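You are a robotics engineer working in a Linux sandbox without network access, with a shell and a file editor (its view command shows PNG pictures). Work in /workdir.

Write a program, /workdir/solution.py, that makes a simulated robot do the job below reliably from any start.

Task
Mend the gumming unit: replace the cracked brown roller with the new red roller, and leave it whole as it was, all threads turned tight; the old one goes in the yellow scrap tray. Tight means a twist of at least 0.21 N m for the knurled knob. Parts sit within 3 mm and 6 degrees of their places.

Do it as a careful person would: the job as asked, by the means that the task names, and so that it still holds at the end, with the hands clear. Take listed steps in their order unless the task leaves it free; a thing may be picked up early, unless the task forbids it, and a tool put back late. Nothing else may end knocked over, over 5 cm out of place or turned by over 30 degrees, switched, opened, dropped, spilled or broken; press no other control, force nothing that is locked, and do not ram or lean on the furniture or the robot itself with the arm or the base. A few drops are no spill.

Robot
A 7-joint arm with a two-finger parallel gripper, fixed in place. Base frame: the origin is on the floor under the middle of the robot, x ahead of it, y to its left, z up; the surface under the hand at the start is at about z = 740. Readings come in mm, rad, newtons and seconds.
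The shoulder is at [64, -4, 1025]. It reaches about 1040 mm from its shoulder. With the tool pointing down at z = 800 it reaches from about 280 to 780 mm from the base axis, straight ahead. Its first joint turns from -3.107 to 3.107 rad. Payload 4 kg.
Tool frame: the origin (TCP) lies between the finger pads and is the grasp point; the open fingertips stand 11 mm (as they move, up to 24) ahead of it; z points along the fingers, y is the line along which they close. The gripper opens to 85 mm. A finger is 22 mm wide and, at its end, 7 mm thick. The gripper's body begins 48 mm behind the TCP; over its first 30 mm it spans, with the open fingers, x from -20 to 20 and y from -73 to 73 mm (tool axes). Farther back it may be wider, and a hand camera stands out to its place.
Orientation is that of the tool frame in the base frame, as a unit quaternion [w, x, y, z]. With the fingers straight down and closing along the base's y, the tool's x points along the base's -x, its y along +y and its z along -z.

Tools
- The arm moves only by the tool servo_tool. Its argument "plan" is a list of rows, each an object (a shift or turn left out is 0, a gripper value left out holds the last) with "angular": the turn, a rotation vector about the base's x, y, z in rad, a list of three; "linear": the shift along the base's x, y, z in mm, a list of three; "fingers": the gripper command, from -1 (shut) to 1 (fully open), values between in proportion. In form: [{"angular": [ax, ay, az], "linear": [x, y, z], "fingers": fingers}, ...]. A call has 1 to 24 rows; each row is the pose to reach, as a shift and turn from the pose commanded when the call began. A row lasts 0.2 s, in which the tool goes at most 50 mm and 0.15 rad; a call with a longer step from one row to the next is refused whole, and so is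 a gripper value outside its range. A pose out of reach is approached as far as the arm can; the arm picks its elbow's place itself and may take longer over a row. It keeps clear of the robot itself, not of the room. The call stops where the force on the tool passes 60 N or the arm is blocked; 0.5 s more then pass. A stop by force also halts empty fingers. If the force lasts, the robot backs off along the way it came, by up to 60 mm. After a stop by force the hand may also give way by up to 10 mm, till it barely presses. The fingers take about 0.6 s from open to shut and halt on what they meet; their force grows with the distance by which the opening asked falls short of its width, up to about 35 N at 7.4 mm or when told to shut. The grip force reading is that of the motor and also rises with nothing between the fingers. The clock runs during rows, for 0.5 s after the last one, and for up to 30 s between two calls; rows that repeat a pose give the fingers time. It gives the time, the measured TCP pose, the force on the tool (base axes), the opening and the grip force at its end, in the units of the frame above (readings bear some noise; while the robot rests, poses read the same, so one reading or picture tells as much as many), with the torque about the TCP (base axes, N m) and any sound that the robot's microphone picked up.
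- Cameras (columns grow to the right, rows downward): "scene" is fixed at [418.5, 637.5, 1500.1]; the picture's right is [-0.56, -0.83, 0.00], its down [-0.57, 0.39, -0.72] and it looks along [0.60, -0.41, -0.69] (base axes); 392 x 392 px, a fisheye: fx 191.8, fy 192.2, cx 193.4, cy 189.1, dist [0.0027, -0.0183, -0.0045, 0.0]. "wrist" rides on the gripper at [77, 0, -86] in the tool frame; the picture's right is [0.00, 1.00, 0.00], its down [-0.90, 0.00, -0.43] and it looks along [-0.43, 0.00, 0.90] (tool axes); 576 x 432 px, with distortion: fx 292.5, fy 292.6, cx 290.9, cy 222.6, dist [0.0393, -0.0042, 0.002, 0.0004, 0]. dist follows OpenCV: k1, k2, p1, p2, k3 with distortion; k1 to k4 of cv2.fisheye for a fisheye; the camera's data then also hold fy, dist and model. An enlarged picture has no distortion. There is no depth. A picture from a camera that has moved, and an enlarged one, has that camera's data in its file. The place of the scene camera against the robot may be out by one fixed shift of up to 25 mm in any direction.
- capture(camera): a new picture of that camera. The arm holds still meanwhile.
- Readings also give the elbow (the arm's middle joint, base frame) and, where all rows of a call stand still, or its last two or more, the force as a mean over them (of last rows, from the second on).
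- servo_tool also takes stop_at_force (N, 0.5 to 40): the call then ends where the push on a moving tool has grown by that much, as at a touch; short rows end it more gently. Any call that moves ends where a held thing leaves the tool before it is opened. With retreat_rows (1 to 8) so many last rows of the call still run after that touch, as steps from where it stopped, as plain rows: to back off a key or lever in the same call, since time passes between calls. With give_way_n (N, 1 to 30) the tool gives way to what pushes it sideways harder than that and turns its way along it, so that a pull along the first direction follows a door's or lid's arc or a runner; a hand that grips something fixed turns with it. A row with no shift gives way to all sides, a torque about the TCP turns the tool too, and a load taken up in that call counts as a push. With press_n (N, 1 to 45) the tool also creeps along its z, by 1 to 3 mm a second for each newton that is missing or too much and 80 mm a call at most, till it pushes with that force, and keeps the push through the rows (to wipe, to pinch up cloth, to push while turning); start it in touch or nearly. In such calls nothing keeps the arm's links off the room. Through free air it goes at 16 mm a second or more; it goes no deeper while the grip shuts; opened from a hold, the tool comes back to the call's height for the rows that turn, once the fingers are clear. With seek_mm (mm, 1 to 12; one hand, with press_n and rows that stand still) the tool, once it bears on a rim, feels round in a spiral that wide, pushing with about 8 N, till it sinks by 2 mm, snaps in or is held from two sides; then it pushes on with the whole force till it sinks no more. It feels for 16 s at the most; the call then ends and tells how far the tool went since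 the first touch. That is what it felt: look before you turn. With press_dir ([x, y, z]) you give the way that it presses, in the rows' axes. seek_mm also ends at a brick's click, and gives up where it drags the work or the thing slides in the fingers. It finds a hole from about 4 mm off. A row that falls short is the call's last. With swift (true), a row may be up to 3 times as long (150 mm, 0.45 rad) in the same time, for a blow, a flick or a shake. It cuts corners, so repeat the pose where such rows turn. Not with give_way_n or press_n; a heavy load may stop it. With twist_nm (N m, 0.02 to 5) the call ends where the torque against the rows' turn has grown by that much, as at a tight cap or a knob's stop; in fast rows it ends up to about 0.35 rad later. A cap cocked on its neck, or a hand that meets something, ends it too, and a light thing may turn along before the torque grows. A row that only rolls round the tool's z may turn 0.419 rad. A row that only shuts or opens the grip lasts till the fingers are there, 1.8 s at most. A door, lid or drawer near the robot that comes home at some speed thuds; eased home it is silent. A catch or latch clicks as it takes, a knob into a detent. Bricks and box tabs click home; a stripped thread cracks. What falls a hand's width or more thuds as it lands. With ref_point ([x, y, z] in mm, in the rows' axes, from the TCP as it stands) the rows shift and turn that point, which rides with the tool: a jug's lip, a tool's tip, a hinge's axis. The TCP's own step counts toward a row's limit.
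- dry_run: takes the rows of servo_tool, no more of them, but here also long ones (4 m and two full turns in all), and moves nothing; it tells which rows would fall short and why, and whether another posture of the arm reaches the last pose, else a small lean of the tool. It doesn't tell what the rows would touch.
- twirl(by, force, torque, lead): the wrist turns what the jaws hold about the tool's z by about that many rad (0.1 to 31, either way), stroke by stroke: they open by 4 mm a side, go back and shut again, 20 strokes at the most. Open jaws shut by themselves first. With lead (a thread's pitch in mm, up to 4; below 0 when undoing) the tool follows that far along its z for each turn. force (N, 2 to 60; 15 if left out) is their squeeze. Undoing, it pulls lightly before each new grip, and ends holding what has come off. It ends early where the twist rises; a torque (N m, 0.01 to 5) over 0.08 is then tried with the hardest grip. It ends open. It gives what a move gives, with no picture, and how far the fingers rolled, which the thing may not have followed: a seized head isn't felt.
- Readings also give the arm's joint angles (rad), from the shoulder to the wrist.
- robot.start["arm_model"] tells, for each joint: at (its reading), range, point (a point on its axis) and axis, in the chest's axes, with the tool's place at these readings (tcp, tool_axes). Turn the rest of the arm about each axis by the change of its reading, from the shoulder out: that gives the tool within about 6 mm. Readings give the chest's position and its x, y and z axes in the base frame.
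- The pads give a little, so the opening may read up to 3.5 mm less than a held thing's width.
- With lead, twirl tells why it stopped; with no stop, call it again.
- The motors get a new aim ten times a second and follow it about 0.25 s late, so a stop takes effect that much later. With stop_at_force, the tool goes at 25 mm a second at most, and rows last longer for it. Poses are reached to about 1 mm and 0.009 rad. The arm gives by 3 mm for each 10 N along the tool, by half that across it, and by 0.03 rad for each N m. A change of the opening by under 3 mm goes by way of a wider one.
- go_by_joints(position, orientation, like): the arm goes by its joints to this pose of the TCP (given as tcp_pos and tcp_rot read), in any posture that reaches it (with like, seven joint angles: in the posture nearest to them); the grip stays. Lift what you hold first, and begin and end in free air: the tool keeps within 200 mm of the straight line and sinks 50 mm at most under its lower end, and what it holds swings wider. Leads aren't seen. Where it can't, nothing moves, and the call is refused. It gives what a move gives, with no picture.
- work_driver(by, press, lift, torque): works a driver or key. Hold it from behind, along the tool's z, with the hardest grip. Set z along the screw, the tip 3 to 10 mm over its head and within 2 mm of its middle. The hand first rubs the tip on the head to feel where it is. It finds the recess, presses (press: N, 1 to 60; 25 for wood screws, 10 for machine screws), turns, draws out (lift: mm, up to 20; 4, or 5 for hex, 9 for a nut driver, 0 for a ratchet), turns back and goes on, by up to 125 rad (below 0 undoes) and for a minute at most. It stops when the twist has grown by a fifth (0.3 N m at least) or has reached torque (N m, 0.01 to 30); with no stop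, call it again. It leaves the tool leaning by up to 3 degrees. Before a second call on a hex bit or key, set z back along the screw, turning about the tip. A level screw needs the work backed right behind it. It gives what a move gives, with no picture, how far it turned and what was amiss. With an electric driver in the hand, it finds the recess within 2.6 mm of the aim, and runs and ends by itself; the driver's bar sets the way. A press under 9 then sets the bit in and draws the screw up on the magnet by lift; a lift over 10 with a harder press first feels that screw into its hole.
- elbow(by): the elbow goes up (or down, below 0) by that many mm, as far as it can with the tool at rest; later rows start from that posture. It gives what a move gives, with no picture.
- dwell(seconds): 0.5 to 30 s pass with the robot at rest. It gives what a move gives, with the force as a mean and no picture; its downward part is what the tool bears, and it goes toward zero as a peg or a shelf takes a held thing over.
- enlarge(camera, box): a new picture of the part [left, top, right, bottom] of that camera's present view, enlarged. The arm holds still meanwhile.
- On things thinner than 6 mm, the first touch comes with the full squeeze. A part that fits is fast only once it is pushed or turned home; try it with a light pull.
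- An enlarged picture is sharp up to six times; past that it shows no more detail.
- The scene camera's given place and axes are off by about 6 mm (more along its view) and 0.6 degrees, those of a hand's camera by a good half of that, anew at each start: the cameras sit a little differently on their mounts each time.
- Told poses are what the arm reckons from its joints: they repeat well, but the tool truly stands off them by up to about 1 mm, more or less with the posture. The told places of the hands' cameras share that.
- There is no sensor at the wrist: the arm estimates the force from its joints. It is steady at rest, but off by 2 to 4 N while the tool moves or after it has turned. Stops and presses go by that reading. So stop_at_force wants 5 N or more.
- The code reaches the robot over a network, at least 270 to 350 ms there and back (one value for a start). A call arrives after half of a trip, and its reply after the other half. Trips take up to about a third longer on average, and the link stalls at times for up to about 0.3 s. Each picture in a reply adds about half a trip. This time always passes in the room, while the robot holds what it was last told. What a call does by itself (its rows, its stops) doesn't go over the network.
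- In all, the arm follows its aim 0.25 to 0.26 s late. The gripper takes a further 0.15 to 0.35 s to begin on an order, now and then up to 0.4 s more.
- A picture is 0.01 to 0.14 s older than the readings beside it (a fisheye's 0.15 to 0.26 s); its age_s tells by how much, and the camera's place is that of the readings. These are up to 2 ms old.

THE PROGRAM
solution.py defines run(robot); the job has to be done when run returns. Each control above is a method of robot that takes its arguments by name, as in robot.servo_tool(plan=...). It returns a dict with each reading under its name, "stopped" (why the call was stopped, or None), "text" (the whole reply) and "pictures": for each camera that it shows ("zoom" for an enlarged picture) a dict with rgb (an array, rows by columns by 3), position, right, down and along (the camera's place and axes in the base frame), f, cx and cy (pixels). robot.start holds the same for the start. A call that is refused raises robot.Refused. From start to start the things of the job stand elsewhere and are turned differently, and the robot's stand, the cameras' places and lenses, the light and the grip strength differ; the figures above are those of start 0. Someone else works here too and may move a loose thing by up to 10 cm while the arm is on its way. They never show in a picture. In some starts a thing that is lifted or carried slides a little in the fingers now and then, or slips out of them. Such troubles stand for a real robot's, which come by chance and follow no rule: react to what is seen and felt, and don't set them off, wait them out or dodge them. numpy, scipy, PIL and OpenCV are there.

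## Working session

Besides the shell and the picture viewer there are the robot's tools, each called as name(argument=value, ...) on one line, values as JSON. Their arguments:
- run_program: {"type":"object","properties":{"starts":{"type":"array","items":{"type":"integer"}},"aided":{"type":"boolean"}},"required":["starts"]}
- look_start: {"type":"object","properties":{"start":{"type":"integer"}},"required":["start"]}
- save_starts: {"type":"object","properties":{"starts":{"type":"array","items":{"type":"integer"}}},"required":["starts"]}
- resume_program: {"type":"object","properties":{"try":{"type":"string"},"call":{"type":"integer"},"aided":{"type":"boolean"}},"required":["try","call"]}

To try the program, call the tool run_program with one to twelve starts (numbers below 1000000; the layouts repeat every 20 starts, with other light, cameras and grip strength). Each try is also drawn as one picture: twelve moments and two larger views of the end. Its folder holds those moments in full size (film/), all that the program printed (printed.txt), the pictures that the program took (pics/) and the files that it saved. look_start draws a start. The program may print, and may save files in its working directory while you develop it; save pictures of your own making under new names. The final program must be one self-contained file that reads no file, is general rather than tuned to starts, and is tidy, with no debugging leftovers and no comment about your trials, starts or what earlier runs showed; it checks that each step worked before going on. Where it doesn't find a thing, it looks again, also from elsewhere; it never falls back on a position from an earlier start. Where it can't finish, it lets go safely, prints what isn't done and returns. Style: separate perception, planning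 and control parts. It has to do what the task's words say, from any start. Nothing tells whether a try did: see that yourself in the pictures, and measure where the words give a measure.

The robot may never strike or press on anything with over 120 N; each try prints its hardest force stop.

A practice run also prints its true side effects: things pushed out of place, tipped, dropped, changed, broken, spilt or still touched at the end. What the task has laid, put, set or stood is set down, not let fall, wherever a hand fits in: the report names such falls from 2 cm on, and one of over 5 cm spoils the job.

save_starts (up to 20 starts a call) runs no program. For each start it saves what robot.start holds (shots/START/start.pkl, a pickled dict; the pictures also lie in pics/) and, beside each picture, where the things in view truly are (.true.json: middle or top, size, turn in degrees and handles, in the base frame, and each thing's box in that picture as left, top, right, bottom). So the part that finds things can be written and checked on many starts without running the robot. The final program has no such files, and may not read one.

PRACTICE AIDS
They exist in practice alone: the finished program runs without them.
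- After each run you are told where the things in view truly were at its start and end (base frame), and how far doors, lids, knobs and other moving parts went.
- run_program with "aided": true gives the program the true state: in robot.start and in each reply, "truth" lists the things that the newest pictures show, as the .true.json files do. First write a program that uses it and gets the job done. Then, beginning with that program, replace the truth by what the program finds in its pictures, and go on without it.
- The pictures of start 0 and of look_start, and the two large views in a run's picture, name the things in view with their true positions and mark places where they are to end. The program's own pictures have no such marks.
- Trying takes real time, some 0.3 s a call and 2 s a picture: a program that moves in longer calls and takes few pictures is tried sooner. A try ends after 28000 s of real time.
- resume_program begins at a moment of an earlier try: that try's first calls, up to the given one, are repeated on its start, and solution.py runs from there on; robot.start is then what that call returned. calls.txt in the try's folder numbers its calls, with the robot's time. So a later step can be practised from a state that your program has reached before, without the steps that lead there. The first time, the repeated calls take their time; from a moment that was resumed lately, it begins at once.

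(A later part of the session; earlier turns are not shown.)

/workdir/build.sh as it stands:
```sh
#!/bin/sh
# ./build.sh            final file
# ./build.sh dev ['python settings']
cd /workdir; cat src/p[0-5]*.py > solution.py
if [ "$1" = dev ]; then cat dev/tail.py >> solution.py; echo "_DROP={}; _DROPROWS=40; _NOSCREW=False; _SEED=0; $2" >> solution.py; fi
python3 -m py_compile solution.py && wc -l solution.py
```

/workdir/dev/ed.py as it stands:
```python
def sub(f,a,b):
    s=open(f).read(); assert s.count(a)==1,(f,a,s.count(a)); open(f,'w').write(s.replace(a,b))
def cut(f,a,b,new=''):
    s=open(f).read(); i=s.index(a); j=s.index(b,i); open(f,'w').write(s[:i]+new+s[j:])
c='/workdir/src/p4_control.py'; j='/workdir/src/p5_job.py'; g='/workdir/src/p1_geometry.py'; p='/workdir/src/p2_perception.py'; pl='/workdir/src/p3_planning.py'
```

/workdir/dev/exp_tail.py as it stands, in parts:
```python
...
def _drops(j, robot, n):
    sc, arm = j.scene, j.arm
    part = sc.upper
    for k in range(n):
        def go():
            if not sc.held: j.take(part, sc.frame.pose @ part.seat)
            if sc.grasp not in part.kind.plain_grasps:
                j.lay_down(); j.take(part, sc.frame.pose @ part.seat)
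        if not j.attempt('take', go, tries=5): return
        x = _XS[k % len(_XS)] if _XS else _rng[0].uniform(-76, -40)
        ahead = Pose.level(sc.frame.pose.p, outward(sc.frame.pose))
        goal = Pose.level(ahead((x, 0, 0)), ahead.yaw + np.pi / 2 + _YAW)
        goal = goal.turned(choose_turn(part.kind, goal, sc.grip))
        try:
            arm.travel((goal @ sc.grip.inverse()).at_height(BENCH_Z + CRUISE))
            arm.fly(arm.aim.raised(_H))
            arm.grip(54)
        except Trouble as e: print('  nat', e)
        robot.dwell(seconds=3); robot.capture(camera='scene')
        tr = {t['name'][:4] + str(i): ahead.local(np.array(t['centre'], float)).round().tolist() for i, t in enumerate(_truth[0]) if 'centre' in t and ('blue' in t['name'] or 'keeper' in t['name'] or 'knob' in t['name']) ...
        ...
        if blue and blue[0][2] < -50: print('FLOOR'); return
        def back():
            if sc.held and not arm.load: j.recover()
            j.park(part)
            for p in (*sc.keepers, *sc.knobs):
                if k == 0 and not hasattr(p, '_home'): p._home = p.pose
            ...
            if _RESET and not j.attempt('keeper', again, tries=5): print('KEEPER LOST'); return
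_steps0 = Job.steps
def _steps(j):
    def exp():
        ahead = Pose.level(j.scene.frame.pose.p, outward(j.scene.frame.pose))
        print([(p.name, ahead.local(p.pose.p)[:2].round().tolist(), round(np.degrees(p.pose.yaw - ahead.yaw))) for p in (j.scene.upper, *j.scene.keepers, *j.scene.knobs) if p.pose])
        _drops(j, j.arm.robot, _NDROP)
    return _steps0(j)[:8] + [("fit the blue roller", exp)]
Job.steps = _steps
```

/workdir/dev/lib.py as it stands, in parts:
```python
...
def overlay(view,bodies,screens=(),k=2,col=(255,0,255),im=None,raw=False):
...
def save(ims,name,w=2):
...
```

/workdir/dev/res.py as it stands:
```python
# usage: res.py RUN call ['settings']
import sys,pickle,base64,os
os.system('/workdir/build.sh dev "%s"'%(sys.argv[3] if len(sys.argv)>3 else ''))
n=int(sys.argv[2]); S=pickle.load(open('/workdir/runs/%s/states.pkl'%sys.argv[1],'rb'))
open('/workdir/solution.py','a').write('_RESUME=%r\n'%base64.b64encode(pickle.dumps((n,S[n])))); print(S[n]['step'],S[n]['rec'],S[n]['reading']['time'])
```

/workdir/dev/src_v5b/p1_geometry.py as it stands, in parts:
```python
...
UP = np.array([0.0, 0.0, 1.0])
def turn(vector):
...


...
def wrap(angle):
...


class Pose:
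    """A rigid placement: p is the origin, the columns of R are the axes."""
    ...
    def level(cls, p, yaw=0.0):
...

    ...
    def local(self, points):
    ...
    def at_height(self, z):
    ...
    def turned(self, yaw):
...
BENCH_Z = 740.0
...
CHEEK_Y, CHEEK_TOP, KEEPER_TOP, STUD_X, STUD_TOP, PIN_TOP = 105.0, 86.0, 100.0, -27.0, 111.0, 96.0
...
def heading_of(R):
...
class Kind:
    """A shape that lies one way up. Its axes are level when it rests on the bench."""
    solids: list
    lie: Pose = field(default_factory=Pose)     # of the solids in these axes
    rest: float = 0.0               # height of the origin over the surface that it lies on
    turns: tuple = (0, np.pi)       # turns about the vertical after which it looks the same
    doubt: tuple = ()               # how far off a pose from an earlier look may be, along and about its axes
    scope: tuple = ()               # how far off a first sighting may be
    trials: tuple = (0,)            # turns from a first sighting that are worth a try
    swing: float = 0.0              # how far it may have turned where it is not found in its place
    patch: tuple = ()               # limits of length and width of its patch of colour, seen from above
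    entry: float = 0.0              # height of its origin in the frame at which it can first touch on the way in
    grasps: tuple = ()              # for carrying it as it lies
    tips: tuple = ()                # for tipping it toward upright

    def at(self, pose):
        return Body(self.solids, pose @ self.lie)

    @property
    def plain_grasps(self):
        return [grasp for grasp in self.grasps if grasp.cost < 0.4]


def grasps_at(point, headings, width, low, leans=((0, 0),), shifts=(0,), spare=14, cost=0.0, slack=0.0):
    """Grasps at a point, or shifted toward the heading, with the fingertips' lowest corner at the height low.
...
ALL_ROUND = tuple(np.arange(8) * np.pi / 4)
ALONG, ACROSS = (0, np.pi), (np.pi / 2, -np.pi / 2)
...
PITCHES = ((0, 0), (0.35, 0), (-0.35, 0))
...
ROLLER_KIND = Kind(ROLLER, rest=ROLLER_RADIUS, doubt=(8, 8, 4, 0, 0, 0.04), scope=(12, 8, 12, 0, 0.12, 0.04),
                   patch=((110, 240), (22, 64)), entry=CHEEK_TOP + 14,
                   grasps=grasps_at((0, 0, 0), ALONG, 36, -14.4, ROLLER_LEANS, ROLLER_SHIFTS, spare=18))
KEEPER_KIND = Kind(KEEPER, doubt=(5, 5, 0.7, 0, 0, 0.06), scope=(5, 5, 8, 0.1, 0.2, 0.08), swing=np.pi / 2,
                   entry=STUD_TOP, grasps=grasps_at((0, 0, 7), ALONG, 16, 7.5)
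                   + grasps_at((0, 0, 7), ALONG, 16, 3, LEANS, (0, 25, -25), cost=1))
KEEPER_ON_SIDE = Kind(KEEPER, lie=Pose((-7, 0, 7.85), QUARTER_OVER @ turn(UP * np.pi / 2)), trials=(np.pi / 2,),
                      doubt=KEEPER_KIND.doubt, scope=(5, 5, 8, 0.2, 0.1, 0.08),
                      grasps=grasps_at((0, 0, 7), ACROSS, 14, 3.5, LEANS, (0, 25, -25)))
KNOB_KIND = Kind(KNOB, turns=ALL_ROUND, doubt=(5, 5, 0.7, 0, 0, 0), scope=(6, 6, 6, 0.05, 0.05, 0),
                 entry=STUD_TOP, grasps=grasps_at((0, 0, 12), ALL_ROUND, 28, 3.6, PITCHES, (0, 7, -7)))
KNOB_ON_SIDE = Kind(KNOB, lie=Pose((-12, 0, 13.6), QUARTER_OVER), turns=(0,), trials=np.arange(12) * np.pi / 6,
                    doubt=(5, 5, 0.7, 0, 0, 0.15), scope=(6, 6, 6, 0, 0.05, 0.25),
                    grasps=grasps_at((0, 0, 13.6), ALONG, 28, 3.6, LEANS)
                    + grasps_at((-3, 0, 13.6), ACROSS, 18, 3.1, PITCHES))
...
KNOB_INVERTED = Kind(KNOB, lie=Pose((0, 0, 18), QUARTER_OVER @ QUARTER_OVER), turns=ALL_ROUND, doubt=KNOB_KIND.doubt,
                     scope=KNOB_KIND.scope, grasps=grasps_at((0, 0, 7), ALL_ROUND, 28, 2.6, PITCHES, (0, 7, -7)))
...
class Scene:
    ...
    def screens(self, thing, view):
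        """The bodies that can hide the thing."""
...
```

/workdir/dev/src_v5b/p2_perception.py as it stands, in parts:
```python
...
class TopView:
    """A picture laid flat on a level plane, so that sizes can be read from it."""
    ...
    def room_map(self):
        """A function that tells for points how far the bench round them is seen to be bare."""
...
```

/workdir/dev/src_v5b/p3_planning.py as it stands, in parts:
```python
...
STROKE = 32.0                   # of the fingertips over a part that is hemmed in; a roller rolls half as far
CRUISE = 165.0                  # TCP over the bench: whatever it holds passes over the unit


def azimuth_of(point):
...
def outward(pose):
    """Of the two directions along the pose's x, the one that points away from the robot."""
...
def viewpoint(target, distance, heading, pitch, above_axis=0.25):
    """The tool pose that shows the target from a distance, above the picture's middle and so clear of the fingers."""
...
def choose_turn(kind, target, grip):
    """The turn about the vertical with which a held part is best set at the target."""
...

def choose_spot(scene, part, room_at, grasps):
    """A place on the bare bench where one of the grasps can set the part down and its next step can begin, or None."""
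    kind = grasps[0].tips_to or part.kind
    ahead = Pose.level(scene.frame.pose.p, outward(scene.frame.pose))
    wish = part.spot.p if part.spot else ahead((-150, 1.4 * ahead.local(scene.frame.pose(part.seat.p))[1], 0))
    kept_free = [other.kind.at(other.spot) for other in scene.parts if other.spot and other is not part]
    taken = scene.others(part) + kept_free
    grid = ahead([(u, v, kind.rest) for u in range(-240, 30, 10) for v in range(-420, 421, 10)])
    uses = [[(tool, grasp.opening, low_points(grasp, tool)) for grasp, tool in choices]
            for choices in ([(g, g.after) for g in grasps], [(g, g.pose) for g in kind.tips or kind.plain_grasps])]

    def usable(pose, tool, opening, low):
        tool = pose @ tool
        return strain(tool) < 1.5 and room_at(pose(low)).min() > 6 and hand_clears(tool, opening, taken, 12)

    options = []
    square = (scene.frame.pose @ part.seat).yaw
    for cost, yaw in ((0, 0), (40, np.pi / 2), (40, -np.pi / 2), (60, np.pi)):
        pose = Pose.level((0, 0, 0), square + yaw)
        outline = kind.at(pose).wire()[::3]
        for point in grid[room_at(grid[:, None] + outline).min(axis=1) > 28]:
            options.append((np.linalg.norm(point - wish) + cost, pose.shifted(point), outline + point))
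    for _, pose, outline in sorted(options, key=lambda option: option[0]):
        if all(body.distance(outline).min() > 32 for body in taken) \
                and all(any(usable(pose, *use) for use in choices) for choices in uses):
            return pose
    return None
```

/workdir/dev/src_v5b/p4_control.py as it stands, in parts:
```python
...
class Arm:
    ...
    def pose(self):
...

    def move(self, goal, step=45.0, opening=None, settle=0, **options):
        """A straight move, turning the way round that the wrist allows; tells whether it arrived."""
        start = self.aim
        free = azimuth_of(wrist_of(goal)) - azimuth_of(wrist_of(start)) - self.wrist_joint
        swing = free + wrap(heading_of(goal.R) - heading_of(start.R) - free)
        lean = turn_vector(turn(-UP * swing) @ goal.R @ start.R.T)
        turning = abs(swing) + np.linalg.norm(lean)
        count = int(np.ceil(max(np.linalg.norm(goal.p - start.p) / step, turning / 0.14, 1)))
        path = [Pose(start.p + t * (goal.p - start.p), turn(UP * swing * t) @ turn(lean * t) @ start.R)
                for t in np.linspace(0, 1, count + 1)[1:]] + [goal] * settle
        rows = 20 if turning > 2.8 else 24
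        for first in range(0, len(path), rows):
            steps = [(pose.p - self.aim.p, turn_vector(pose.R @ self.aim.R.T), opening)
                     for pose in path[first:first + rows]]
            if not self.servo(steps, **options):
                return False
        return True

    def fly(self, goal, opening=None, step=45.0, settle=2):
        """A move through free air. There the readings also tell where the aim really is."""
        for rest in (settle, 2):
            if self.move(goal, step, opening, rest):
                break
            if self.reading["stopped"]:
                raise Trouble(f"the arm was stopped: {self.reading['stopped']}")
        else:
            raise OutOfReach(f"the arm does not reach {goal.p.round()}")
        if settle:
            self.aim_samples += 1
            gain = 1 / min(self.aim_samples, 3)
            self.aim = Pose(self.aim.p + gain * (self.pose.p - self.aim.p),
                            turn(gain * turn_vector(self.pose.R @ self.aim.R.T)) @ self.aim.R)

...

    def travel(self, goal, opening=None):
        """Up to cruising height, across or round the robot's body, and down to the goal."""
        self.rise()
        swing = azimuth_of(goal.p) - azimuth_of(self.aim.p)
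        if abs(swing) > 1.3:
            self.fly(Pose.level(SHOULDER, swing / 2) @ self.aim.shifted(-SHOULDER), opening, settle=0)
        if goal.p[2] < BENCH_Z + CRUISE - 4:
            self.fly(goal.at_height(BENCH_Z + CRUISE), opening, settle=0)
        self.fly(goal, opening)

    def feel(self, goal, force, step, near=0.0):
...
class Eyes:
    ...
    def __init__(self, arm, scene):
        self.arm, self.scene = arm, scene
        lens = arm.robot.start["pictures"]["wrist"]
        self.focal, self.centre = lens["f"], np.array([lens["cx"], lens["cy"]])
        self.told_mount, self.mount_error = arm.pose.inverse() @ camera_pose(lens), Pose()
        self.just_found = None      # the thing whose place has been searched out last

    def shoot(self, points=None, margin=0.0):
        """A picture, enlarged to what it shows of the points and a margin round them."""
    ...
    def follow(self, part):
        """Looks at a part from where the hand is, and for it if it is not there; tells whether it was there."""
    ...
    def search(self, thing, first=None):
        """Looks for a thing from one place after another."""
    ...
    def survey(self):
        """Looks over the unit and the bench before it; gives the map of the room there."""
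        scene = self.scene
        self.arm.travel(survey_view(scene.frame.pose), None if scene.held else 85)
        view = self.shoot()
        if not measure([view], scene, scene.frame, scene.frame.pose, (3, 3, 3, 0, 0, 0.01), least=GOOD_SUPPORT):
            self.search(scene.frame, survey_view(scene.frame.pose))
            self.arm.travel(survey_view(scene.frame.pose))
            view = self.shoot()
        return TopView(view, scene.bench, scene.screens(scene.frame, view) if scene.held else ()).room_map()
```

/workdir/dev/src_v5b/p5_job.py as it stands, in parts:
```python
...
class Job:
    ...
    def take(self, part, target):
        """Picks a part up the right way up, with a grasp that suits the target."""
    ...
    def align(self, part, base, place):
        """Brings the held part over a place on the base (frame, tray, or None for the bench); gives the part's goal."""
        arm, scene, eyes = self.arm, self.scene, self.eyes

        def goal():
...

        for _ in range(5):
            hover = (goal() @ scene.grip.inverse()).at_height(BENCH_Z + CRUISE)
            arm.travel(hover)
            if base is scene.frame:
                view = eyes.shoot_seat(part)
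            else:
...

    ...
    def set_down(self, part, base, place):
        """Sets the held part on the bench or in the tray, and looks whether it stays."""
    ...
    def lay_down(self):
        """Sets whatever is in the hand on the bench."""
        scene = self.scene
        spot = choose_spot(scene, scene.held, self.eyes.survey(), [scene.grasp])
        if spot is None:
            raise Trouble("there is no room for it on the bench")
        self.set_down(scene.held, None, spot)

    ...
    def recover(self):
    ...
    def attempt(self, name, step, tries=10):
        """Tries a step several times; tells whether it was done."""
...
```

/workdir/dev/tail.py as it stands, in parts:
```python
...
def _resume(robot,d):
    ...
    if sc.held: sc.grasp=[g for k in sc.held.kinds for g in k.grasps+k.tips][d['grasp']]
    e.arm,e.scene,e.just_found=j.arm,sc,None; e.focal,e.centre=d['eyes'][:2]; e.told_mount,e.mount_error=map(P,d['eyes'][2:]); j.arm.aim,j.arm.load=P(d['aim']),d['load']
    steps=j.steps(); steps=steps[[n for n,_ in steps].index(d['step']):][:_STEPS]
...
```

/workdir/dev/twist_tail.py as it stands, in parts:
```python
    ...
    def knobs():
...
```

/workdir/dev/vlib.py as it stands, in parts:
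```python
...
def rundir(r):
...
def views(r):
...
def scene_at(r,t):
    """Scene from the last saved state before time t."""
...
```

resume_program(try="040_start319", call=180, aided=true)

```text
start 319: the program ran to its end; ended at 1834 s after 660 calls; force stops 0; side effects: none; picture: runs/044_start319/film.png
truly, at the start (base frame, mm): red roller middle [443.0, -341.0, 764.0], turned -141.0 degrees; blue roller middle [580.0, -40.0, 814.0], turned -90.0 degrees; bearing keeper middle [580.0, 65.0, 833.0], turned -90.0 degrees; bearing keeper middle [580.0, -145.0, 833.0], turned -90.0 degrees; knurled knob middle [553.0, 65.0, 849.0], turned -90.0 degrees; knurled knob middle [553.0, -145.0, 849.0], turned -90.0 degrees; cracked brown roller middle [580.0, -40.0, 778.0], turned -90.0 degrees; scrap top [640.0, 300.0, 744.0], turned -90.0 degrees; yellow scrap tray middle [640.0, 300.0, 755.0], turned -90.0 degrees
truly, at the end (base frame, mm): red roller middle [580.0, -42.0, 778.0], turned -90.0 degrees; blue roller middle [430.0, -44.0, 758.0], turned -89.0 degrees; bearing keeper middle [431.0, 120.0, 747.0], turned -90.0 degrees; bearing keeper middle [458.0, -231.0, 747.0], turned -72.0 degrees; knurled knob middle [371.0, 69.0, 749.0], turned 88.0 degrees; knurled knob middle [305.0, -213.0, 749.0], turned 164.0 degrees; cracked brown roller middle [642.0, 300.0, 762.0], turned 0.0 degrees; scrap top [641.0, 300.0, 744.0], turned -90.0 degrees; roller frame middle [580.0, -41.0, 796.0], turned -90.0 degrees; roller cradle middle [499.0, -346.0, 755.0], turned -24.0 degrees
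[('blue roller', [-140.0, -2.0], 90), ('left keeper', [-149.0, 160.0], 0), ('right keeper', [-119.0, -171.0], 0), ('left knob', [-209.0, 109.0], 0), ('right knob', [-209.0, -131.0], 0)]
drop -45 -> [[-111.0, -17.0, 30.0]]
drop -62 -> [[-64.0, -18.0, 46.0]]
drop -72 -> [[-85.0, -2.0, 37.0]]
drop -30 -> [[-72.0, -25.0, 46.0]]
drop -85 -> [[-84.0, 4.0, 33.0]]
drop -10 -> [[-72.0, -16.0, 45.0]]
drop -55 -> [[-88.0, 1.0, 32.0]]
drop -100 -> [[-246.0, -65.0, 19.0]]
drop 0 -> [[-54.0, -33.0, 57.0]]
drop -20 -> [[-57.0, -12.0, 47.0]]
drop -66 -> [[-263.0, -131.0, 19.0]]
take: the fingers met something on the way down
drop -38 -> [[-70.0, -15.0, 44.0]]
drop -78 -> [[-80.0, 4.0, 33.0]]
drop 10 -> [[62.0, 20.0, 46.0]]
left: []
```

```bash
cd /workdir && sed -i 's/ahead.yaw + np.pi \/ 2 + _YAW)/ahead.yaw + np.pi \/ 2 + (_YAW(x) if callable(_YAW) else _YAW))/' dev/exp_tail.py && python3 dev/res.py 040_start319 180 "_NDROP=18; _XS=[-45,-35,-25,-15,-8,-52,-60,-68,-76,-84,-92,-100,-108,-118,-20,-30,-40,-12]; _YAW=lambda x: -0.6*np.sin(-np.pi*x/140); _H=0; _RESET=False" && cat dev/exp_tail.py >> solution.py
```

```text
1846 solution.py
fit the blue roller False 731.8
```

resume_program(try="040_start319", call=180, aided=true)

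```text
start 319: the program ran to its end; ended at 1660 s after 515 calls; force stops 0; side effects: gr upper on the floor; picture: runs/045_start319/film.png
truly, at the start (base frame, mm): red roller middle [443.0, -341.0, 764.0], turned -141.0 degrees; blue roller middle [580.0, -40.0, 814.0], turned -90.0 degrees; bearing keeper middle [580.0, 65.0, 833.0], turned -90.0 degrees; bearing keeper middle [580.0, -145.0, 833.0], turned -90.0 degrees; knurled knob middle [553.0, 65.0, 849.0], turned -90.0 degrees; knurled knob middle [553.0, -145.0, 849.0], turned -90.0 degrees; cracked brown roller middle [580.0, -40.0, 778.0], turned -90.0 degrees; scrap top [640.0, 300.0, 744.0], turned -90.0 degrees; yellow scrap tray middle [640.0, 300.0, 755.0], turned -90.0 degrees
truly, at the end (base frame, mm): 
[('blue roller', [-140.0, -2.0], 90), ('left keeper', [-149.0, 160.0], 0), ('right keeper', [-119.0, -171.0], 0), ('left knob', [-209.0, 109.0], 0), ('right knob', [-209.0, -131.0], 0)]
drop -45 -> [[-68.0, 11.0, 44.0]]
drop -35 -> [[-62.0, 10.0, 45.0]]
drop -25 -> [[-70.0, 13.0, 44.0]]
drop -15 -> [[-61.0, 10.0, 45.0]]
drop -8 -> [[-0.0, -1.0, 74.0]]
drop -52 -> [[-61.0, 16.0, 46.0]]
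drop -60 -> [[-82.0, 0.0, 33.0]]
drop -68 -> [[-108.0, 13.0, 30.0]]
drop -76 -> [[-91.0, 2.0, 31.0]]
drop -84 -> [[-219.0, 37.0, 18.0]]
drop -92 -> [[-240.0, 58.0, 18.0]]
drop -100 -> [[-232.0, 54.0, 19.0]]
drop -108 -> [[-252.0, 324.0, -722.0]]
FLOOR
left: []
```

```bash
cd /workdir && ./build.sh && cmp solution.py dev/final_v1.py && diff -r src dev/src_v5 && echo "src unchanged" && cat dev/t17.py | head -50
```

```text
1751 solution.py
src unchanged
from vlib import *
r='025_start20'; V=views(r); sc=scene_at(r,260); part=thing(sc,'left knob'); v=V[-1]
tv=TopView(v,sc.bench); room=tv.room_map()
print(part.kinds.index(part.kind),part.pose.p,part.pose.yaw,sc.lies_free(part),[ (t.name,t.spot and t.spot.p) for t in sc.parts])
for g in part.kind.grasps:
    tool=part.pose@g.pose; body=Body(hand(g.opening),tool)
    print('grasp %.2f'%heading_of(tool.R),'%.2f %.2f'%(g.cost,strain(tool)),['%.1f'%min(o.distance(body.wire()).min(),body.distance(o.wire()).min()) for o in sc.others(part)])
g=choose_grasp(sc,part,part.kind.grasps); print(g, g and choose_spot(sc,part,room,[g]))
i=[k for k,w in enumerate(V) if w.fits and w.fits[0]['name']=='KNOB'][-1]
save([v.raw,V[i].raw,V[i-1].raw],'o.png',3)
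```

```bash
cd /workdir && cat dev/vlib.py | head -60; cat dev/t9.py; python3 - <<'E'
exec(open('/workdir/dev/ed.py').read())
sub(g,"""    grasps: tuple = ()              # for carrying it as it lies
""","""    parking: tuple = ()             # where it is best laid: how far before the unit and to the side, and how turned
    grasps: tuple = ()              # for carrying it as it lies
""")
sub(g,"""patch=((110, 240), (22, 64)), entry=CHEEK_TOP + 14,
""","""patch=((110, 240), (22, 64)), entry=CHEEK_TOP + 14, parking=(130, 0, 0),
""")
sub(g,"""                   entry=STUD_TOP, grasps=grasps_at((0, 0, 7), ALONG, 16, 7.5)
""","""                   entry=STUD_TOP, parking=(200, 65, np.pi / 2), grasps=grasps_at((0, 0, 7), ALONG, 16, 7.5)
""")
sub(g,"""                 entry=STUD_TOP, grasps=grasps_at((0, 0, 12), ALL_ROUND, 28, 3.6, PITCHES, (0, 7, -7)))""",
"""                 entry=STUD_TOP, parking=(130, 190, 0),
                 grasps=grasps_at((0, 0, 12), ALL_ROUND, 28, 3.6, PITCHES, (0, 7, -7)))""")
sub(pl,"""    wish = part.spot.p if part.spot else ahead((-150, 1.4 * ahead.local(scene.frame.pose(part.seat.p))[1], 0))
""","""    before, aside, turned = part.kinds[0].parking
    side = np.sign(ahead.local(scene.frame.pose(part.seat.p))[1])
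    wish = part.spot.p if part.spot else ahead((-before, side * aside, 0))
""")
sub(pl,"""    square = (scene.frame.pose @ part.seat).yaw
""","""    square = (scene.frame.pose @ part.seat).yaw + turned
""")
E
./build.sh
```

```text
exec(open('/workdir/dev/lib.py').read())
SOL={'FRAME':FRAME,'ROLLER':ROLLER,'KEEPER':KEEPER,'KNOB':KNOB,'TRAY':TRAY}
def rundir(r):
    return sorted(glob.glob(f'/workdir/runs/{r}'))[-1]
def views(r):
    V=pickle.load(open(rundir(r)+'/views.pkl','rb')); out=[]
    for d in V:
        rgb=cv2.imdecode(d['jpg'],1)[...,::-1].copy()
        v=mkview(dict(rgb=rgb,f=d['f'],cx=d['cx'],cy=d['cy']),Pose(*d['cam']),Pose(*d['tool']),d['opening'])
        v.t=d['t']; v.truth=d['truth']; v.fits=[]
        for f in d['fits']:
            B=lambda bs:[Body(SOL[n],Pose(p,R)) for n,p,R in bs]
            v.fits.append(dict(model=B(f['model']),guess=Pose(*f['guess']),spread=f['spread'],screens=B(f['screens']),pose=Pose(*f['pose']),support=f['support'],name=f['model'][0][0]))
        out.append(v)
    return out
def show(v,k=1.5,label='',fits=True):
    im=cv2.resize(v.raw,None,fx=k,fy=k,interpolation=cv2.INTER_CUBIC)
    if fits:
        for f,c in zip(v.fits,[(255,0,255),(0,255,255),(255,255,0),(0,0,255),(255,128,0)]*9):
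            im=overlay(v,placed(f['model'],f['pose']),f['screens'],k=k,col=c,im=im)
    cv2.putText(im,label+' t%.0f '%v.t+' '.join('%s %.2f'%(f['name'][:3],f['support']) for f in v.fits[:6]),(5,18),0,0.55,(255,255,255),2)
    return im
def scene_at(r,t):
    """Scene from the last saved state before time t."""
    S=pickle.load(open(rundir(r)+'/states.pkl','rb')); d=max((d for d in S.values() if d['reading']['time']<=t),key=lambda d:d['reading']['time'])
    sc=Scene(); P=lambda p:p and Pose(*p); T=[sc.frame,sc.tray,*sc.parts]
    for th,(k,*ps) in zip(T,d['things']):
        if r.startswith('023') and th.kinds[0] is KNOB_KIND and k: k+=1
        th.kind=th.kinds[k]; th.place,th.pose,th.spot,th.seat=map(P,ps)
    sc.bench=d['bench']; return sc
def thing(sc,name): return [t for t in (sc.frame,sc.tray,*sc.parts) if t.name==name][0]
def inspections(r):
    import re
    for l in open(rundir(r)+'/log.txt'):
        m=re.match(r'\s*([\d.]+) INSPECTED (\w+) (\w+ \w+) .* true (.*) v(\d+)',l)
        if m: yield float(m[1]),m[2]=='True',m[3],eval(m[4]),int(m[5])
from lib import *
ims=[]
for s in [int(a) for a in sys.argv[1:]] or range(20):
    V=load(s)
    if not V: continue
    T=truth(s); U=unit_truth(s); sc=Scene(); t=time.time()
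    first=lambda l:l[0] if l else None
    p0=first(sightings(V['survey0'],sc,sc.frame)); v=V['survey1']
    sc.frame.pose=first(sightings(v,sc,sc.frame)); t1=time.time()-t
    e=lambda p,q:'none' if p is None else '%s %.3f'%((q.inverse()@p).p.round(0),wrap((q.inverse()@p).yaw))
    P=lambda t,o=0,z=None:Pose.level(t.get('centre',t.get('top')),np.radians(t['yaw']+o))
    sc.tray.pose=first(sightings(v,sc,sc.tray)); sc.new.pose=first(sightings(v,sc,sc.new))
    good=sc.frame.pose; sc.frame.pose=good.nudged([70,-65,0,0,0,0.2]); t=time.time(); again=first(sightings(v,sc,sc.frame)); t2=time.time()-t; sc.frame.pose=good
    t=time.time(); top=TopView(v,740); room=top.room_map()
    im=v.raw.copy(); 
    if sc.new.pose and not choose_grasp(sc,sc.new,ROLLER_KIND.grasps):
        r=choose_pull(sc,sc.new,room); print('pull',r and (r[0].pose.p,r[1]))
    for p in (sc.upper,*sc.keepers,*sc.knobs):
        p.spot=choose_spot(sc,p,room,p.kind.grasps)
        if p.spot: overlay(v,[p.kind.at(p.spot)],k=1,im=im,raw=True)
        else: print('no spot',p.name)
    t3=time.time()-t; t=time.time(); out=[]
    for p,k in ((sc.knobs[0],KNOB_ON_SIDE),(sc.knobs[1],KNOB_INVERTED),(sc.keepers[0],KEEPER_ON_SIDE)):
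        p.kind=k
        for g in (k.grasps[0],k.tips[0],k.tips[1]):
            q=choose_spot(sc,p,room,[g]); out.append('-' if q is None else '%d,%d'%tuple(good.local(q.p)[:2]))
        p.kind=p.kinds[0]
    print(s,e(p0,U),'|',e(good,U),'|',e(again,U),'| red',e(sc.new.pose,P(T['red roller'])),'| tray',e(sc.tray.pose,P(T['scrap'],90)),'t %.1f %.1f %.1f %.1f'%(t1,t2,t3,time.time()-t),out,flush=True)
    g=U(np.array([(u,w,0) for u in range(-330,300,6) for w in range(-500,500,6)])); px=v.project(g[room(g)==0]).round().astype(int); px=px[((px>=0)&(px<v.size)).all(1)]; im[px[:,1],px[:,0]]=(255,255,0)
    ims.append(cv2.resize(im,None,fx=.75,fy=.75,interpolation=cv2.INTER_AREA))
save(ims,'/workdir/pics/m.png',4)
1755 solution.py
```

```bash
cd /workdir && head -12 dev/lib.py; cat > dev/t28.py <<'E'
from vlib import *
import re
runs={}
for d in sorted(glob.glob('/workdir/runs/03[0-8]_start*')):
    if os.path.exists(d+'/states.pkl') and 'ATTEMPT take off the left knob' in open(d+'/log.txt').read(): runs[int(d.split('start')[1])%20]=os.path.basename(d)
ims=[]
for s in sorted(runs):
    r=runs[s]; log=open(rundir(r)+'/log.txt').read()
    t=float(re.search(r'([\d.]+) ATTEMPT take off the left knob',log)[1])
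    V=views(r); v=[w for w in V if w.t<=t+0.05][-1]; sc=scene_at(r,t+0.05)
    room=TopView(v,sc.bench).room_map(); ahead=Pose.level(sc.frame.pose.p,outward(sc.frame.pose))
    P=(sc.upper,*sc.keepers,*sc.knobs)
    for p in P: p.spot=None
    im=v.raw.copy(); t0=time.time(); out=[]
    for p in P:
        p.spot=choose_spot(sc,p,room,p.kind.plain_grasps)
        if p.spot: overlay(v,[p.kind.at(p.spot)],k=1,im=im,raw=True); out.append('%4d,%4d,%4d'%(*ahead.local(p.spot.p)[:2].round(),round(np.degrees(wrap(p.spot.yaw-ahead.yaw)))))
        else: out.append('NONE')
    print('%2d'%s,sc.frame.pose.p[:2].round(),' | '.join(out),'%.1fs'%(time.time()-t0),flush=True)
    ims.append(cv2.resize(im,None,fx=.6,fy=.6,interpolation=cv2.INTER_AREA))
save(ims,'/workdir/dev/o.png',5)
E
cd dev && python3 t28.py
```

```text
import pickle,json,glob,time,sys,os
import numpy as np,cv2
from PIL import Image
for f in sorted(glob.glob('/workdir/src/p[0-3]*.py')): exec(compile(open(f).read(),f,'exec'))
np.set_printoptions(precision=2,suppress=True,linewidth=170)
def mkview(pic,cam,tool,op):
    v=View(pic,cam,tool,op); v.raw=np.asarray(pic['rgb']); v.told=cam; return v
def load(s):
    fs=glob.glob(f'/workdir/runs/01[67]_start{s}/views.pkl')
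    if not fs: return None
    return {t[0]:mkview(t[1],camera_pose(t[1]),Pose(t[2],t[3]),t[4]) for t in pickle.load(open(fs[0],'rb'))}
def truth(s):
 0 [580. -40.] -120, 150,  90 | -210, 100, 180 | -240, -70,  90 |  -50, 190,   0 | -130,-210,   0 0.7s
 1 [680. -89.] -130,   0,  90 | -200,  70,  90 | -200, -60,  90 | -130, 190,   0 | -130,-190,   0 0.5s
 2 [474. 487.] -130,   0,  90 | -200,  60,  90 | -200, -70,  90 | -130, 190,   0 | -130,-190,   0 0.6s
 3 [680.  10.] -130,   0,  90 | -200,  60,  90 | -200, -70,  90 | -130, 190,   0 | -130,-190,   0 0.5s
 5 [ 346. -473.] -130,   0,  90 | -200,  70,  90 | -200, -70,  90 | -130, 190,   0 | -130,-190,   0 0.5sTraceback (most recent call last):
  File "/workdir/dev/t28.py", line 10, in <module>
    V=views(r); v=[w for w in V if w.t<=t+0.05][-1]; sc=scene_at(r,t+0.05)
                  ~~~~~~~~~~~~~~~~~~~~~~~~~~~~~^^^^
IndexError: list index out of range
```

```bash
cd /workdir/dev && sed -i "s|glob.glob('/workdir/runs/03\[0-8\]_start\*')|glob.glob('/workdir/runs/0[23]*_start*')|; s|and 'ATTEMPT take off the left knob' in open(d+'/log.txt').read()|and 'CALIBRATE' in open(d+'/log.txt').read() and 'ATTEMPT take off the left knob' in open(d+'/log.txt').read()|" t28.py && python3 t28.py
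```

```text
 0 [580. -40.] -120, 150,  90 | -210, 100, 180 | -240, -70,  90 |  -50, 190,   0 | -130,-210,   0 0.8s
 1 [680. -89.] -130,   0,  90 | -200,  70,  90 | -200, -60,  90 | -130, 190,   0 | -130,-190,   0 0.4s
 2 [474. 487.] -130,   0,  90 | -200,  60,  90 | -200, -70,  90 | -130, 190,   0 | -130,-190,   0 0.5s
 3 [680.  10.] -130,   0,  90 | -200,  60,  90 | -200, -70,  90 | -130, 190,   0 | -130,-190,   0 0.5s
 4 [580. -90.] -130,   0,  90 | -200,  60,  90 | -200, -60,  90 | -130, 190,   0 | -130,-190,   0 0.6s
 5 [ 346. -473.] -130,   0,  90 | -200,  70,  90 | -200, -70,  90 | -130, 190,   0 | -130,-190,   0 0.5s
 6 [580. 110.] -130,   0,  90 | -200,  60,  90 | -200, -70,  90 | -130, 190,   0 | -130,-180,   0 0.5s
 7 [528. -91.] -130,   0,  90 | -190,  10,  90 | -220,-100,  90 | -130, 190,   0 | -130,-190,   0 0.6s
 9 [629.  10.] -130,   0,  90 | -200,  60,  90 | -200, -60,  90 | -130, 190,   0 | -130,-190,   0 0.5s
10 [629. -39.] -130,   0,  90 | -200,  70,  90 | -200, -60,  90 | -180, 170,   0 | -140,-190,   0 0.5s
11 [ 630. -140.] -130,   0,  90 | -200,  60,  90 | -200, -70,  90 | -130, 190,   0 | -130,-170,   0 0.5s
12 [ 530. -140.] -130,   0,  90 | -190,  60,  90 | -200, -70,  90 | -130, 190,   0 | -130,-190,   0 0.5s
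13 [544. 417.] -130,   0,  90 | -200,  60,  90 | -200, -60,  90 | -130, 190,   0 | -130,-170,   0 0.5s
14 [579. -39.] -130,   0,  90 | -200,  60,  90 | -200, -70,  90 | -130, 190,   0 | -130,-190,   0 0.5s
15 [ 530. -140.] -130,   0,  90 | -190,  70,  90 | -200, -60,  90 | -130, 190,   0 | -130,-190,   0 0.5s
16 [ 580. -141.] -130,   0,  90 | -200,  60,  90 | -200, -70,  90 | -130, 190,   0 | -160,-160,   0 0.5s
17 [630. -40.] -120, 190,  90 | -240,   0,  90 | -200,-110,  90 | -190, 150,   0 | -130,-190,   0 0.7s
18 [ 630. -139.] -130,   0,  90 | -200,  60,  90 | -200, -70,  90 | -130, 190,   0 | -170,-180,   0 0.6s
19 [578. -41.] -130,   0,  90 | -200,  70,  90 | -200, -70,  90 | -130, 190,   0 | -130,-170,   0 0.6s
```

```bash
cd /workdir && ./build.sh dev "_NDROP=7; _XS=[-45,-66,-49,-72,-42,-62,-69]; _YAW=0; _H=0; _RESET=True" && cat dev/exp_tail.py >> solution.py && python3 -m py_compile solution.py
```

```text
1850 solution.py
```

run_program(starts=[419,412,411], aided=true)

```text
start 419: the program ran to its end; ended at 1078 s after 329 calls; force stops 0; side effects: none; picture: runs/046_start419/film.png
truly, at the start (base frame, mm): red roller middle [443.0, -341.0, 764.0], turned -141.0 degrees; blue roller middle [580.0, -40.0, 814.0], turned -90.0 degrees; bearing keeper middle [580.0, 65.0, 833.0], turned -90.0 degrees; bearing keeper middle [580.0, -145.0, 833.0], turned -90.0 degrees; knurled knob middle [553.0, 65.0, 849.0], turned -90.0 degrees; knurled knob middle [553.0, -145.0, 849.0], turned -90.0 degrees; cracked brown roller middle [580.0, -40.0, 778.0], turned -90.0 degrees; scrap top [640.0, 300.0, 744.0], turned -90.0 degrees; roller frame middle [580.0, -40.0, 796.0], turned -90.0 degrees; yellow scrap tray middle [640.0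, 300.0, 755.0], turned -90.0 degrees
truly, at the end (base frame, mm): red roller middle [580.0, -41.0, 778.0], turned -90.0 degrees; blue roller middle [292.0, -40.0, 758.0], turned -92.0 degrees; bearing keeper middle [266.0, 31.0, 747.0], turned -1.0 degrees; bearing keeper middle [254.0, -24.0, 747.0], turned 15.0 degrees; knurled knob middle [449.0, 150.0, 749.0], turned 87.0 degrees; knurled knob middle [463.0, -222.0, 749.0], turned 138.0 degrees; cracked brown roller middle [640.0, 299.0, 762.0], turned -180.0 degrees; scrap top [640.0, 300.0, 744.0], turned -90.0 degrees; roller frame middle [580.0, -40.0, 796.0], turned -90.0 degrees; roller cradle middle [499.0, -346.0, 755.0], turned -24.0 degrees; roller leaflet middle [874.0, -92.0, 873.0], turned -89.0 degrees
[('blue roller', [-131.0, -2.0], 90), ('left keeper', [-200.0, 61.0], 90), ('right keeper', [-199.0, -71.0], 90), ('left knob', [-130.0, 190.0], 0), ('right knob', [-119.0, -181.0], 0)]
drop -45 -> [[-290.0, 3.0, 18.0]]
keeper: there is no room for the hand
keeper: there is no room for the hand
keeper: there is no room for the hand
keeper: there is no room for the hand
keeper: there is no room for the hand
KEEPER LOST
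The unit is mended.

start 412: the program ran to its end; ended at 945 s after 272 calls; force stops 0; side effects: none; picture: runs/046_start412/film.png
truly, at the start (base frame, mm): red roller middle [575.0, -381.0, 764.0], turned -18.0 degrees; blue roller middle [530.0, -140.0, 814.0], turned -90.0 degrees; bearing keeper middle [530.0, -35.0, 833.0], turned -90.0 degrees; bearing keeper middle [530.0, -245.0, 833.0], turned -90.0 degrees; knurled knob middle [503.0, -35.0, 849.0], turned -90.0 degrees; knurled knob middle [503.0, -245.0, 849.0], turned -90.0 degrees; cracked brown roller middle [530.0, -140.0, 778.0], turned -90.0 degrees; scrap top [590.0, 200.0, 744.0], turned -90.0 degrees; roller frame middle [530.0, -140.0, 796.0], turned -90.0 degrees; yellow scrap tray middle [590.0, 200.0, 755.0], turned -90.0 degrees
truly, at the end (base frame, mm): red roller middle [531.0, -141.0, 778.0], turned -90.0 degrees; blue roller middle [272.0, -146.0, 758.0], turned -89.0 degrees; bearing keeper middle [230.0, -74.0, 747.0], turned -36.0 degrees; bearing keeper middle [248.0, -211.0, 747.0], turned -179.0 degrees; knurled knob middle [401.0, 51.0, 749.0], turned 90.0 degrees; knurled knob middle [401.0, -330.0, 749.0], turned 142.0 degrees; cracked brown roller middle [592.0, 200.0, 762.0], turned 0.0 degrees; scrap top [590.0, 200.0, 744.0], turned -90.0 degrees; roller frame middle [530.0, -140.0, 796.0], turned -90.0 degrees; roller cradle middle [588.0, -403.0, 755.0], turned 10.0 degrees
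[('blue roller', [-128.0, 0.0], 90), ('left keeper', [-190.0, 62.0], 90), ('right keeper', [-199.0, -70.0], -90), ('left knob', [-129.0, 192.0], 0), ('right knob', [-129.0, -189.0], 0)]
drop -45 -> [[-259.0, -6.0, 18.0]]
keeper: there is no room for the hand
keeper: there is no room for the hand
keeper: there is no room for the hand
keeper: there is no room for the hand
keeper: there is no room for the hand
KEEPER LOST
The unit is mended.

start 411: the program ran to its end; ended at 835 s after 236 calls; force stops 0; side effects: none; picture: runs/046_start411/film.png
truly, at the start (base frame, mm): red roller middle [582.0, -449.0, 767.0], turned -5.0 degrees; blue roller middle [630.0, -140.0, 814.0], turned -90.0 degrees; bearing keeper middle [630.0, -35.0, 833.0], turned -90.0 degrees; bearing keeper middle [630.0, -245.0, 833.0], turned -90.0 degrees; knurled knob middle [603.0, -35.0, 849.0], turned -90.0 degrees; knurled knob middle [603.0, -245.0, 849.0], turned -90.0 degrees; cracked brown roller middle [630.0, -140.0, 778.0], turned -90.0 degrees; scrap top [690.0, 200.0, 744.0], turned -90.0 degrees; yellow scrap tray middle [690.0, 200.0, 755.0], turned -90.0 degrees
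truly, at the end (base frame, mm): red roller middle [630.0, -139.0, 778.0], turned -90.0 degrees; blue roller middle [328.0, -137.0, 758.0], turned -95.0 degrees; bearing keeper middle [308.0, -69.0, 747.0], turned -5.0 degrees; bearing keeper middle [297.0, -209.0, 747.0], turned -5.0 degrees; knurled knob middle [498.0, 50.0, 749.0], turned 90.0 degrees; knurled knob middle [500.0, -311.0, 749.0], turned 142.0 degrees; cracked brown roller middle [689.0, 200.0, 762.0], turned 180.0 degrees; scrap top [690.0, 200.0, 744.0], turned -90.0 degrees; roller frame middle [630.0, -140.0, 796.0], turned -90.0 degrees; roller cradle middle [585.0, -419.0, 755.0], turned -5.0 degrees; roller leaflet middle [905.0, -268.0, 873.0], turned -85.0 degrees
[('blue roller', [-131.0, -1.0], 90), ('left keeper', [-201.0, 70.0], 90), ('right keeper', [-200.0, -71.0], 90), ('left knob', [-131.0, 190.0], 0), ('right knob', [-131.0, -171.0], 0)]
drop -45 -> [[-301.0, 4.0, 18.0]]
keeper: there is no room for the hand
keeper: there is no room for the hand
keeper: there is no room for the hand
keeper: there is no room for the hand
keeper: there is no room for the hand
KEEPER LOST
The unit is mended.
```

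```bash
cd /workdir && python3 - <<'E'
exec(open('/workdir/dev/ed.py').read())
sub(c,'''    def move(self, goal, step=45.0, opening=None, settle=0, **options):
        """A straight move, turning the way round that the wrist allows; tells whether it arrived."""
''','''    def move(self, goal, step=45.0, opening=None, settle=0, sway=0.0, **options):
        """A straight move, turning the way round that the wrist allows; tells whether it arrived.

        Sway is a further turn about the vertical that is made on the first half of the way and undone on the second.
        """
''')
sub(c,'''        turning = abs(swing) + np.linalg.norm(lean)
''','''        turning = abs(swing) + np.pi * abs(sway) + np.linalg.norm(lean)
''')
sub(c,'''        path = [Pose(start.p + t * (goal.p - start.p), turn(UP * swing * t) @ turn(lean * t) @ start.R)
                for t in np.linspace(0, 1, count + 1)[1:]] + [goal] * settle
''','''        path = [Pose(start.p + t * (goal.p - start.p),
                     turn(UP * (swing * t + sway * np.sin(np.pi * t))) @ turn(lean * t) @ start.R)
                for t in np.linspace(0, 1, count + 1)[1:]] + [goal] * settle
''')
sub(c,'''    def fly(self, goal, opening=None, step=45.0, settle=2):
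        """A move through free air. There the readings also tell where the aim really is."""
        for rest in (settle, 2):
            if self.move(goal, step, opening, rest):
''','''    def fly(self, goal, opening=None, step=45.0, settle=2, sway=0.0):
        """A move through free air. There the readings also tell where the aim really is."""
        for manner in ((settle, sway), (2, 0.0)):
            if self.move(goal, step, opening, *manner):
''')
sub(c,'''    def travel(self, goal, opening=None):''','''    def travel(self, goal, opening=None, sway=0.0):''')
sub(c,'''            self.fly(goal.at_height(BENCH_Z + CRUISE), opening, settle=0)
        self.fly(goal, opening)
''','''            self.fly(goal.at_height(BENCH_Z + CRUISE), opening, settle=0)
        self.fly(goal, opening, sway=sway)
''')
sub(c,'''        self.just_found = None      # the thing whose place has been searched out last
''','''        self.just_found = None      # the thing whose place has been searched out last
        self.room = None            # the map that the last survey gave
''')
sub(c,'''        return TopView(view, scene.bench, scene.screens(scene.frame, view) if scene.held else ()).room_map()
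''','''        self.room = TopView(view, scene.bench, scene.screens(scene.frame, view) if scene.held else ()).room_map()
        return self.room
''')
sub(j,'''            arm.travel(hover)
''','''            arm.travel(hover, sway=choose_sway(scene, arm.aim, hover))
''')
sub(j,'''        """Sets whatever is in the hand on the bench."""
        scene = self.scene
        spot = choose_spot(scene, scene.held, self.eyes.survey(), [scene.grasp])
        if spot is None:
''','''        """Sets whatever is in the hand on the bench. A new survey takes it up high, so the last one is tried first."""
        scene, eyes = self.scene, self.eyes
        room, eyes.room = eyes.room, None
        spot = room and choose_spot(scene, scene.held, room, [scene.grasp])
        spot = spot or choose_spot(scene, scene.held, eyes.survey(), [scene.grasp])
        if spot is None:
''')
sub(pl,'''CRUISE = 165.0                  # TCP over the bench: whatever it holds passes over the unit
''','''CRUISE = 165.0                  # TCP over the bench: whatever it holds passes over the unit
ASKEW = 0.6                     # rad between a roller and the unit's long edges as it passes over them
''')
sub(pl,'''def choose_spot(scene, part, room_at, grasps):
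    """A place on the bare bench where one of the grasps can set the part down and its next step can begin, or None."""
''','''def choose_sway(scene, start, goal):
    """The extra turn that carries a held roller askew: one that falls square on an edge shoots off the bench."""
    if scene.held.kind is not ROLLER_KIND or np.linalg.norm((goal.p - start.p)[:2]) < 40:
        return 0.0
    halfway = (start @ scene.grip).yaw + wrap(heading_of(goal.R) - heading_of(start.R)) / 2
    angle = wrap(2 * (halfway - (scene.frame.pose @ scene.held.seat).yaw)) / 2
    return np.copysign(max(ASKEW - abs(angle), 0), angle)


def choose_spot(scene, part, room_at, grasps):
    """A place on the bare bench where one of the grasps can set the part down and its next step can begin, or None.

    The keepers go crosswise between the unit and the bench's edge, where they chock a roller that rolls that way.
    """
''')
sub('dev/tail.py','e.arm,e.scene,e.just_found=j.arm,sc,None;','e.arm,e.scene,e.just_found,e.room=j.arm,sc,None,None;')
s=open('dev/exp_tail.py').read()
a=s.index("        def back():"); b=s.index("_steps0 =")
s=s[:a]+'''        def home(p):
            def go():
                if sc.held and not arm.load: j.recover()
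                if sc.held and sc.held is not p: j.lay_down()
                if not sc.held and p is not part:
                    arm.travel(viewpoint(p.pose.p, 300, azimuth_of(p.pose.p), 0.3, 0.1), 85)
                    j.eyes.follow(p)
                for _ in range(2):
                    if sc.held or p.place or np.linalg.norm(p.pose.p - p._home.p) > (5 if p is part else 20):
                        if not sc.held: j.take(p, p._home)
                        j.set_down(p, None, p._home.turned(choose_turn(p.kind, p._home, sc.grip)))
            return j.attempt('home ' + p.name, go, tries=6)
        if k < n - 1 and not all(home(p) for p in (part, *sc.keepers)): print('NOT RECOVERED'); return
    j.recover()
'''+s[b:]
s=s.replace("    for k in range(n):\n","    for p in (part, *sc.keepers): p._home = p.pose\n    for k in range(n):\n")
s=s.replace('''[("fit the blue roller", exp)]''','''[("fit the blue roller", exp)] + (_steps0(j)[8:11] if _FINISH else [])''')
open('dev/exp_tail.py','w').write(s)
s=open('dev/t28.py').read()
s=s.replace("    print('%2d'%s","""    for p,k,gs in ((sc.new,ROLLER_KIND,[ROLLER_KIND.grasps[i] for i in (0,5,6)]),(sc.knobs[0],KNOB_ON_SIDE,KNOB_ON_SIDE.tips[:1]),(sc.knobs[1],KNOB_INVERTED,KNOB_INVERTED.tips[:1]),(sc.keepers[0],KEEPER_ON_SIDE,KEEPER_ON_SIDE.tips[:1])):
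        p.kind=k; keep,p.spot=p.spot,None
        if p is sc.new: sc.held=p
        for g in gs:
            q=choose_spot(sc,p,room,[g]); out.append('-' if q is None else '%d,%d'%tuple(ahead.local(q.p)[:2].round()))
        p.kind=p.kinds[0]; sc.held=None; p.spot=keep
    out=out[5:]
    print('%2d'%s""")
open('dev/t29.py','w').write(s)
E
./build.sh && cd dev && python3 t29.py && sed 's|^from vlib import \*|exec(open("vlib.py").read().replace("exec(open(\x27/workdir/dev/lib.py\x27).read())","exec(open(\x27/workdir/dev/lib.py\x27).read().replace(\x27/workdir/src/\x27,\x27/workdir/dev/src_v5/\x27))"))|' t29.py > t29old.py && echo OLD && python3 t29old.py
```

```text
1776 solution.py
 0 [580. -40.] - | - | - | -50,210 | -130,-310 | -160,310 5.7s
 1 [680. -89.] - | - | - | -120,190 | -140,290 | -230,60 9.4s
 2 [474. 487.] -130,-350 | -140,-350 | - | -130,190 | -130,-240 | -230,60 9.6s
 3 [680.  10.] -150,350 | -140,-350 | -140,-350 | -130,190 | -130,-240 | -230,70 7.6s
 4 [580. -90.] -150,350 | -150,350 | -150,350 | -130,190 | -150,-230 | -230,60 9.2s
 5 [ 346. -473.] -150,350 | -150,350 | -150,350 | -130,190 | -140,260 | -230,60 14.6s
 6 [580. 110.] -150,350 | -150,350 | -150,350 | -130,190 | -130,-410 | -210,60 6.3s
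 7 [528. -91.] -140,-350 | -140,-350 | - | -120,190 | -130,-280 | -160,350 11.8s
 9 [629.  10.] -130,-350 | -140,-350 | -150,-360 | -120,190 | -130,-280 | -230,60 5.8s
10 [629. -39.] -140,-350 | -150,-350 | -100,340 | -190,170 | -140,-260 | -230,60 4.7s
11 [ 630. -140.] - | - | - | -130,190 | -130,250 | -230,60 9.1s
12 [ 530. -140.] - | - | - | -120,190 | -130,-240 | -160,340 8.7s
13 [544. 417.] -150,350 | -150,350 | -150,350 | -130,190 | -130,250 | -230,60 7.2s
14 [579. -39.] -160,350 | -160,350 | -160,350 | -130,190 | -190,-160 | -230,70 6.0s
15 [ 530. -140.] -170,340 | -170,340 | -150,350 | -130,190 | -150,-230 | -130,260 10.9s
16 [ 580. -141.] -150,350 | -150,350 | -150,360 | -130,190 | -130,250 | -230,70 7.9s
17 [630. -40.] -150,-350 | -150,-350 | - | -220,130 | -130,-230 | -170,350 3.6s
18 [ 630. -139.] -170,340 | -170,340 | -150,350 | -130,190 | -200,-160 | -230,70 5.3s
19 [578. -41.] -150,350 | -150,350 | -150,350 | -130,190 | -140,260 | -230,60 7.2s
OLD
 0 [580. -40.] - | - | - | -50,210 | -150,-310 | -160,310 5.9s
 1 [680. -89.] -40,220 | -40,220 | -10,220 | -130,220 | -230,-80 | -140,190 8.3s
 2 [474. 487.] -60,220 | -60,220 | -10,220 | -140,220 | -130,-230 | -120,200 7.0s
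 3 [680.  10.] -50,220 | -50,220 | -10,220 | -130,220 | -130,-230 | -150,160 8.6s
 4 [580. -90.] -60,220 | -60,220 | -10,220 | -150,220 | -130,-230 | -120,170 8.1s
 5 [ 346. -473.] -50,220 | -50,220 | 0,220 | -150,220 | -230,-40 | -120,200 8.3s
 6 [580. 110.] -50,220 | -50,220 | 0,220 | -50,190 | -230,-70 | -120,200 6.1s
 7 [528. -91.] 20,210 | 20,210 | 20,210 | -130,220 | -130,-280 | -160,350 12.2s
 9 [629.  10.] -40,220 | -40,220 | -10,220 | -130,220 | -230,-70 | -140,190 6.8s
10 [629. -39.] -100,350 | -100,340 | -100,340 | -230,90 | -230,-80 | -230,160 5.2s
11 [ 630. -140.] -50,220 | -50,220 | -10,220 | -130,220 | -230,-30 | -130,160 6.2s
12 [ 530. -140.] 20,220 | 20,220 | 20,220 | -140,220 | -130,-230 | -160,340 7.6s
13 [544. 417.] -50,220 | -50,220 | 0,220 | -150,220 | -230,-60 | -120,220 5.8s
14 [579. -39.] -60,220 | -60,220 | -150,340 | -150,220 | -230,-60 | -120,170 6.9s
15 [ 530. -140.] 20,210 | 20,210 | -240,50 | -150,220 | -130,-230 | -130,160 7.5s
16 [ 580. -141.] -50,220 | -50,220 | -150,360 | -140,220 | -230,0 | -120,210 7.8s
17 [630. -40.] -140,-320 | -150,-350 | - | -240,20 | -140,-230 | -230,130 4.3s
18 [ 630. -139.] -70,220 | -70,220 | -10,220 | -150,220 | -230,-70 | -130,160 6.3s
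19 [578. -41.] -50,220 | -50,220 | 10,220 | -220,140 | -230,-30 | -120,190 6.2s
```

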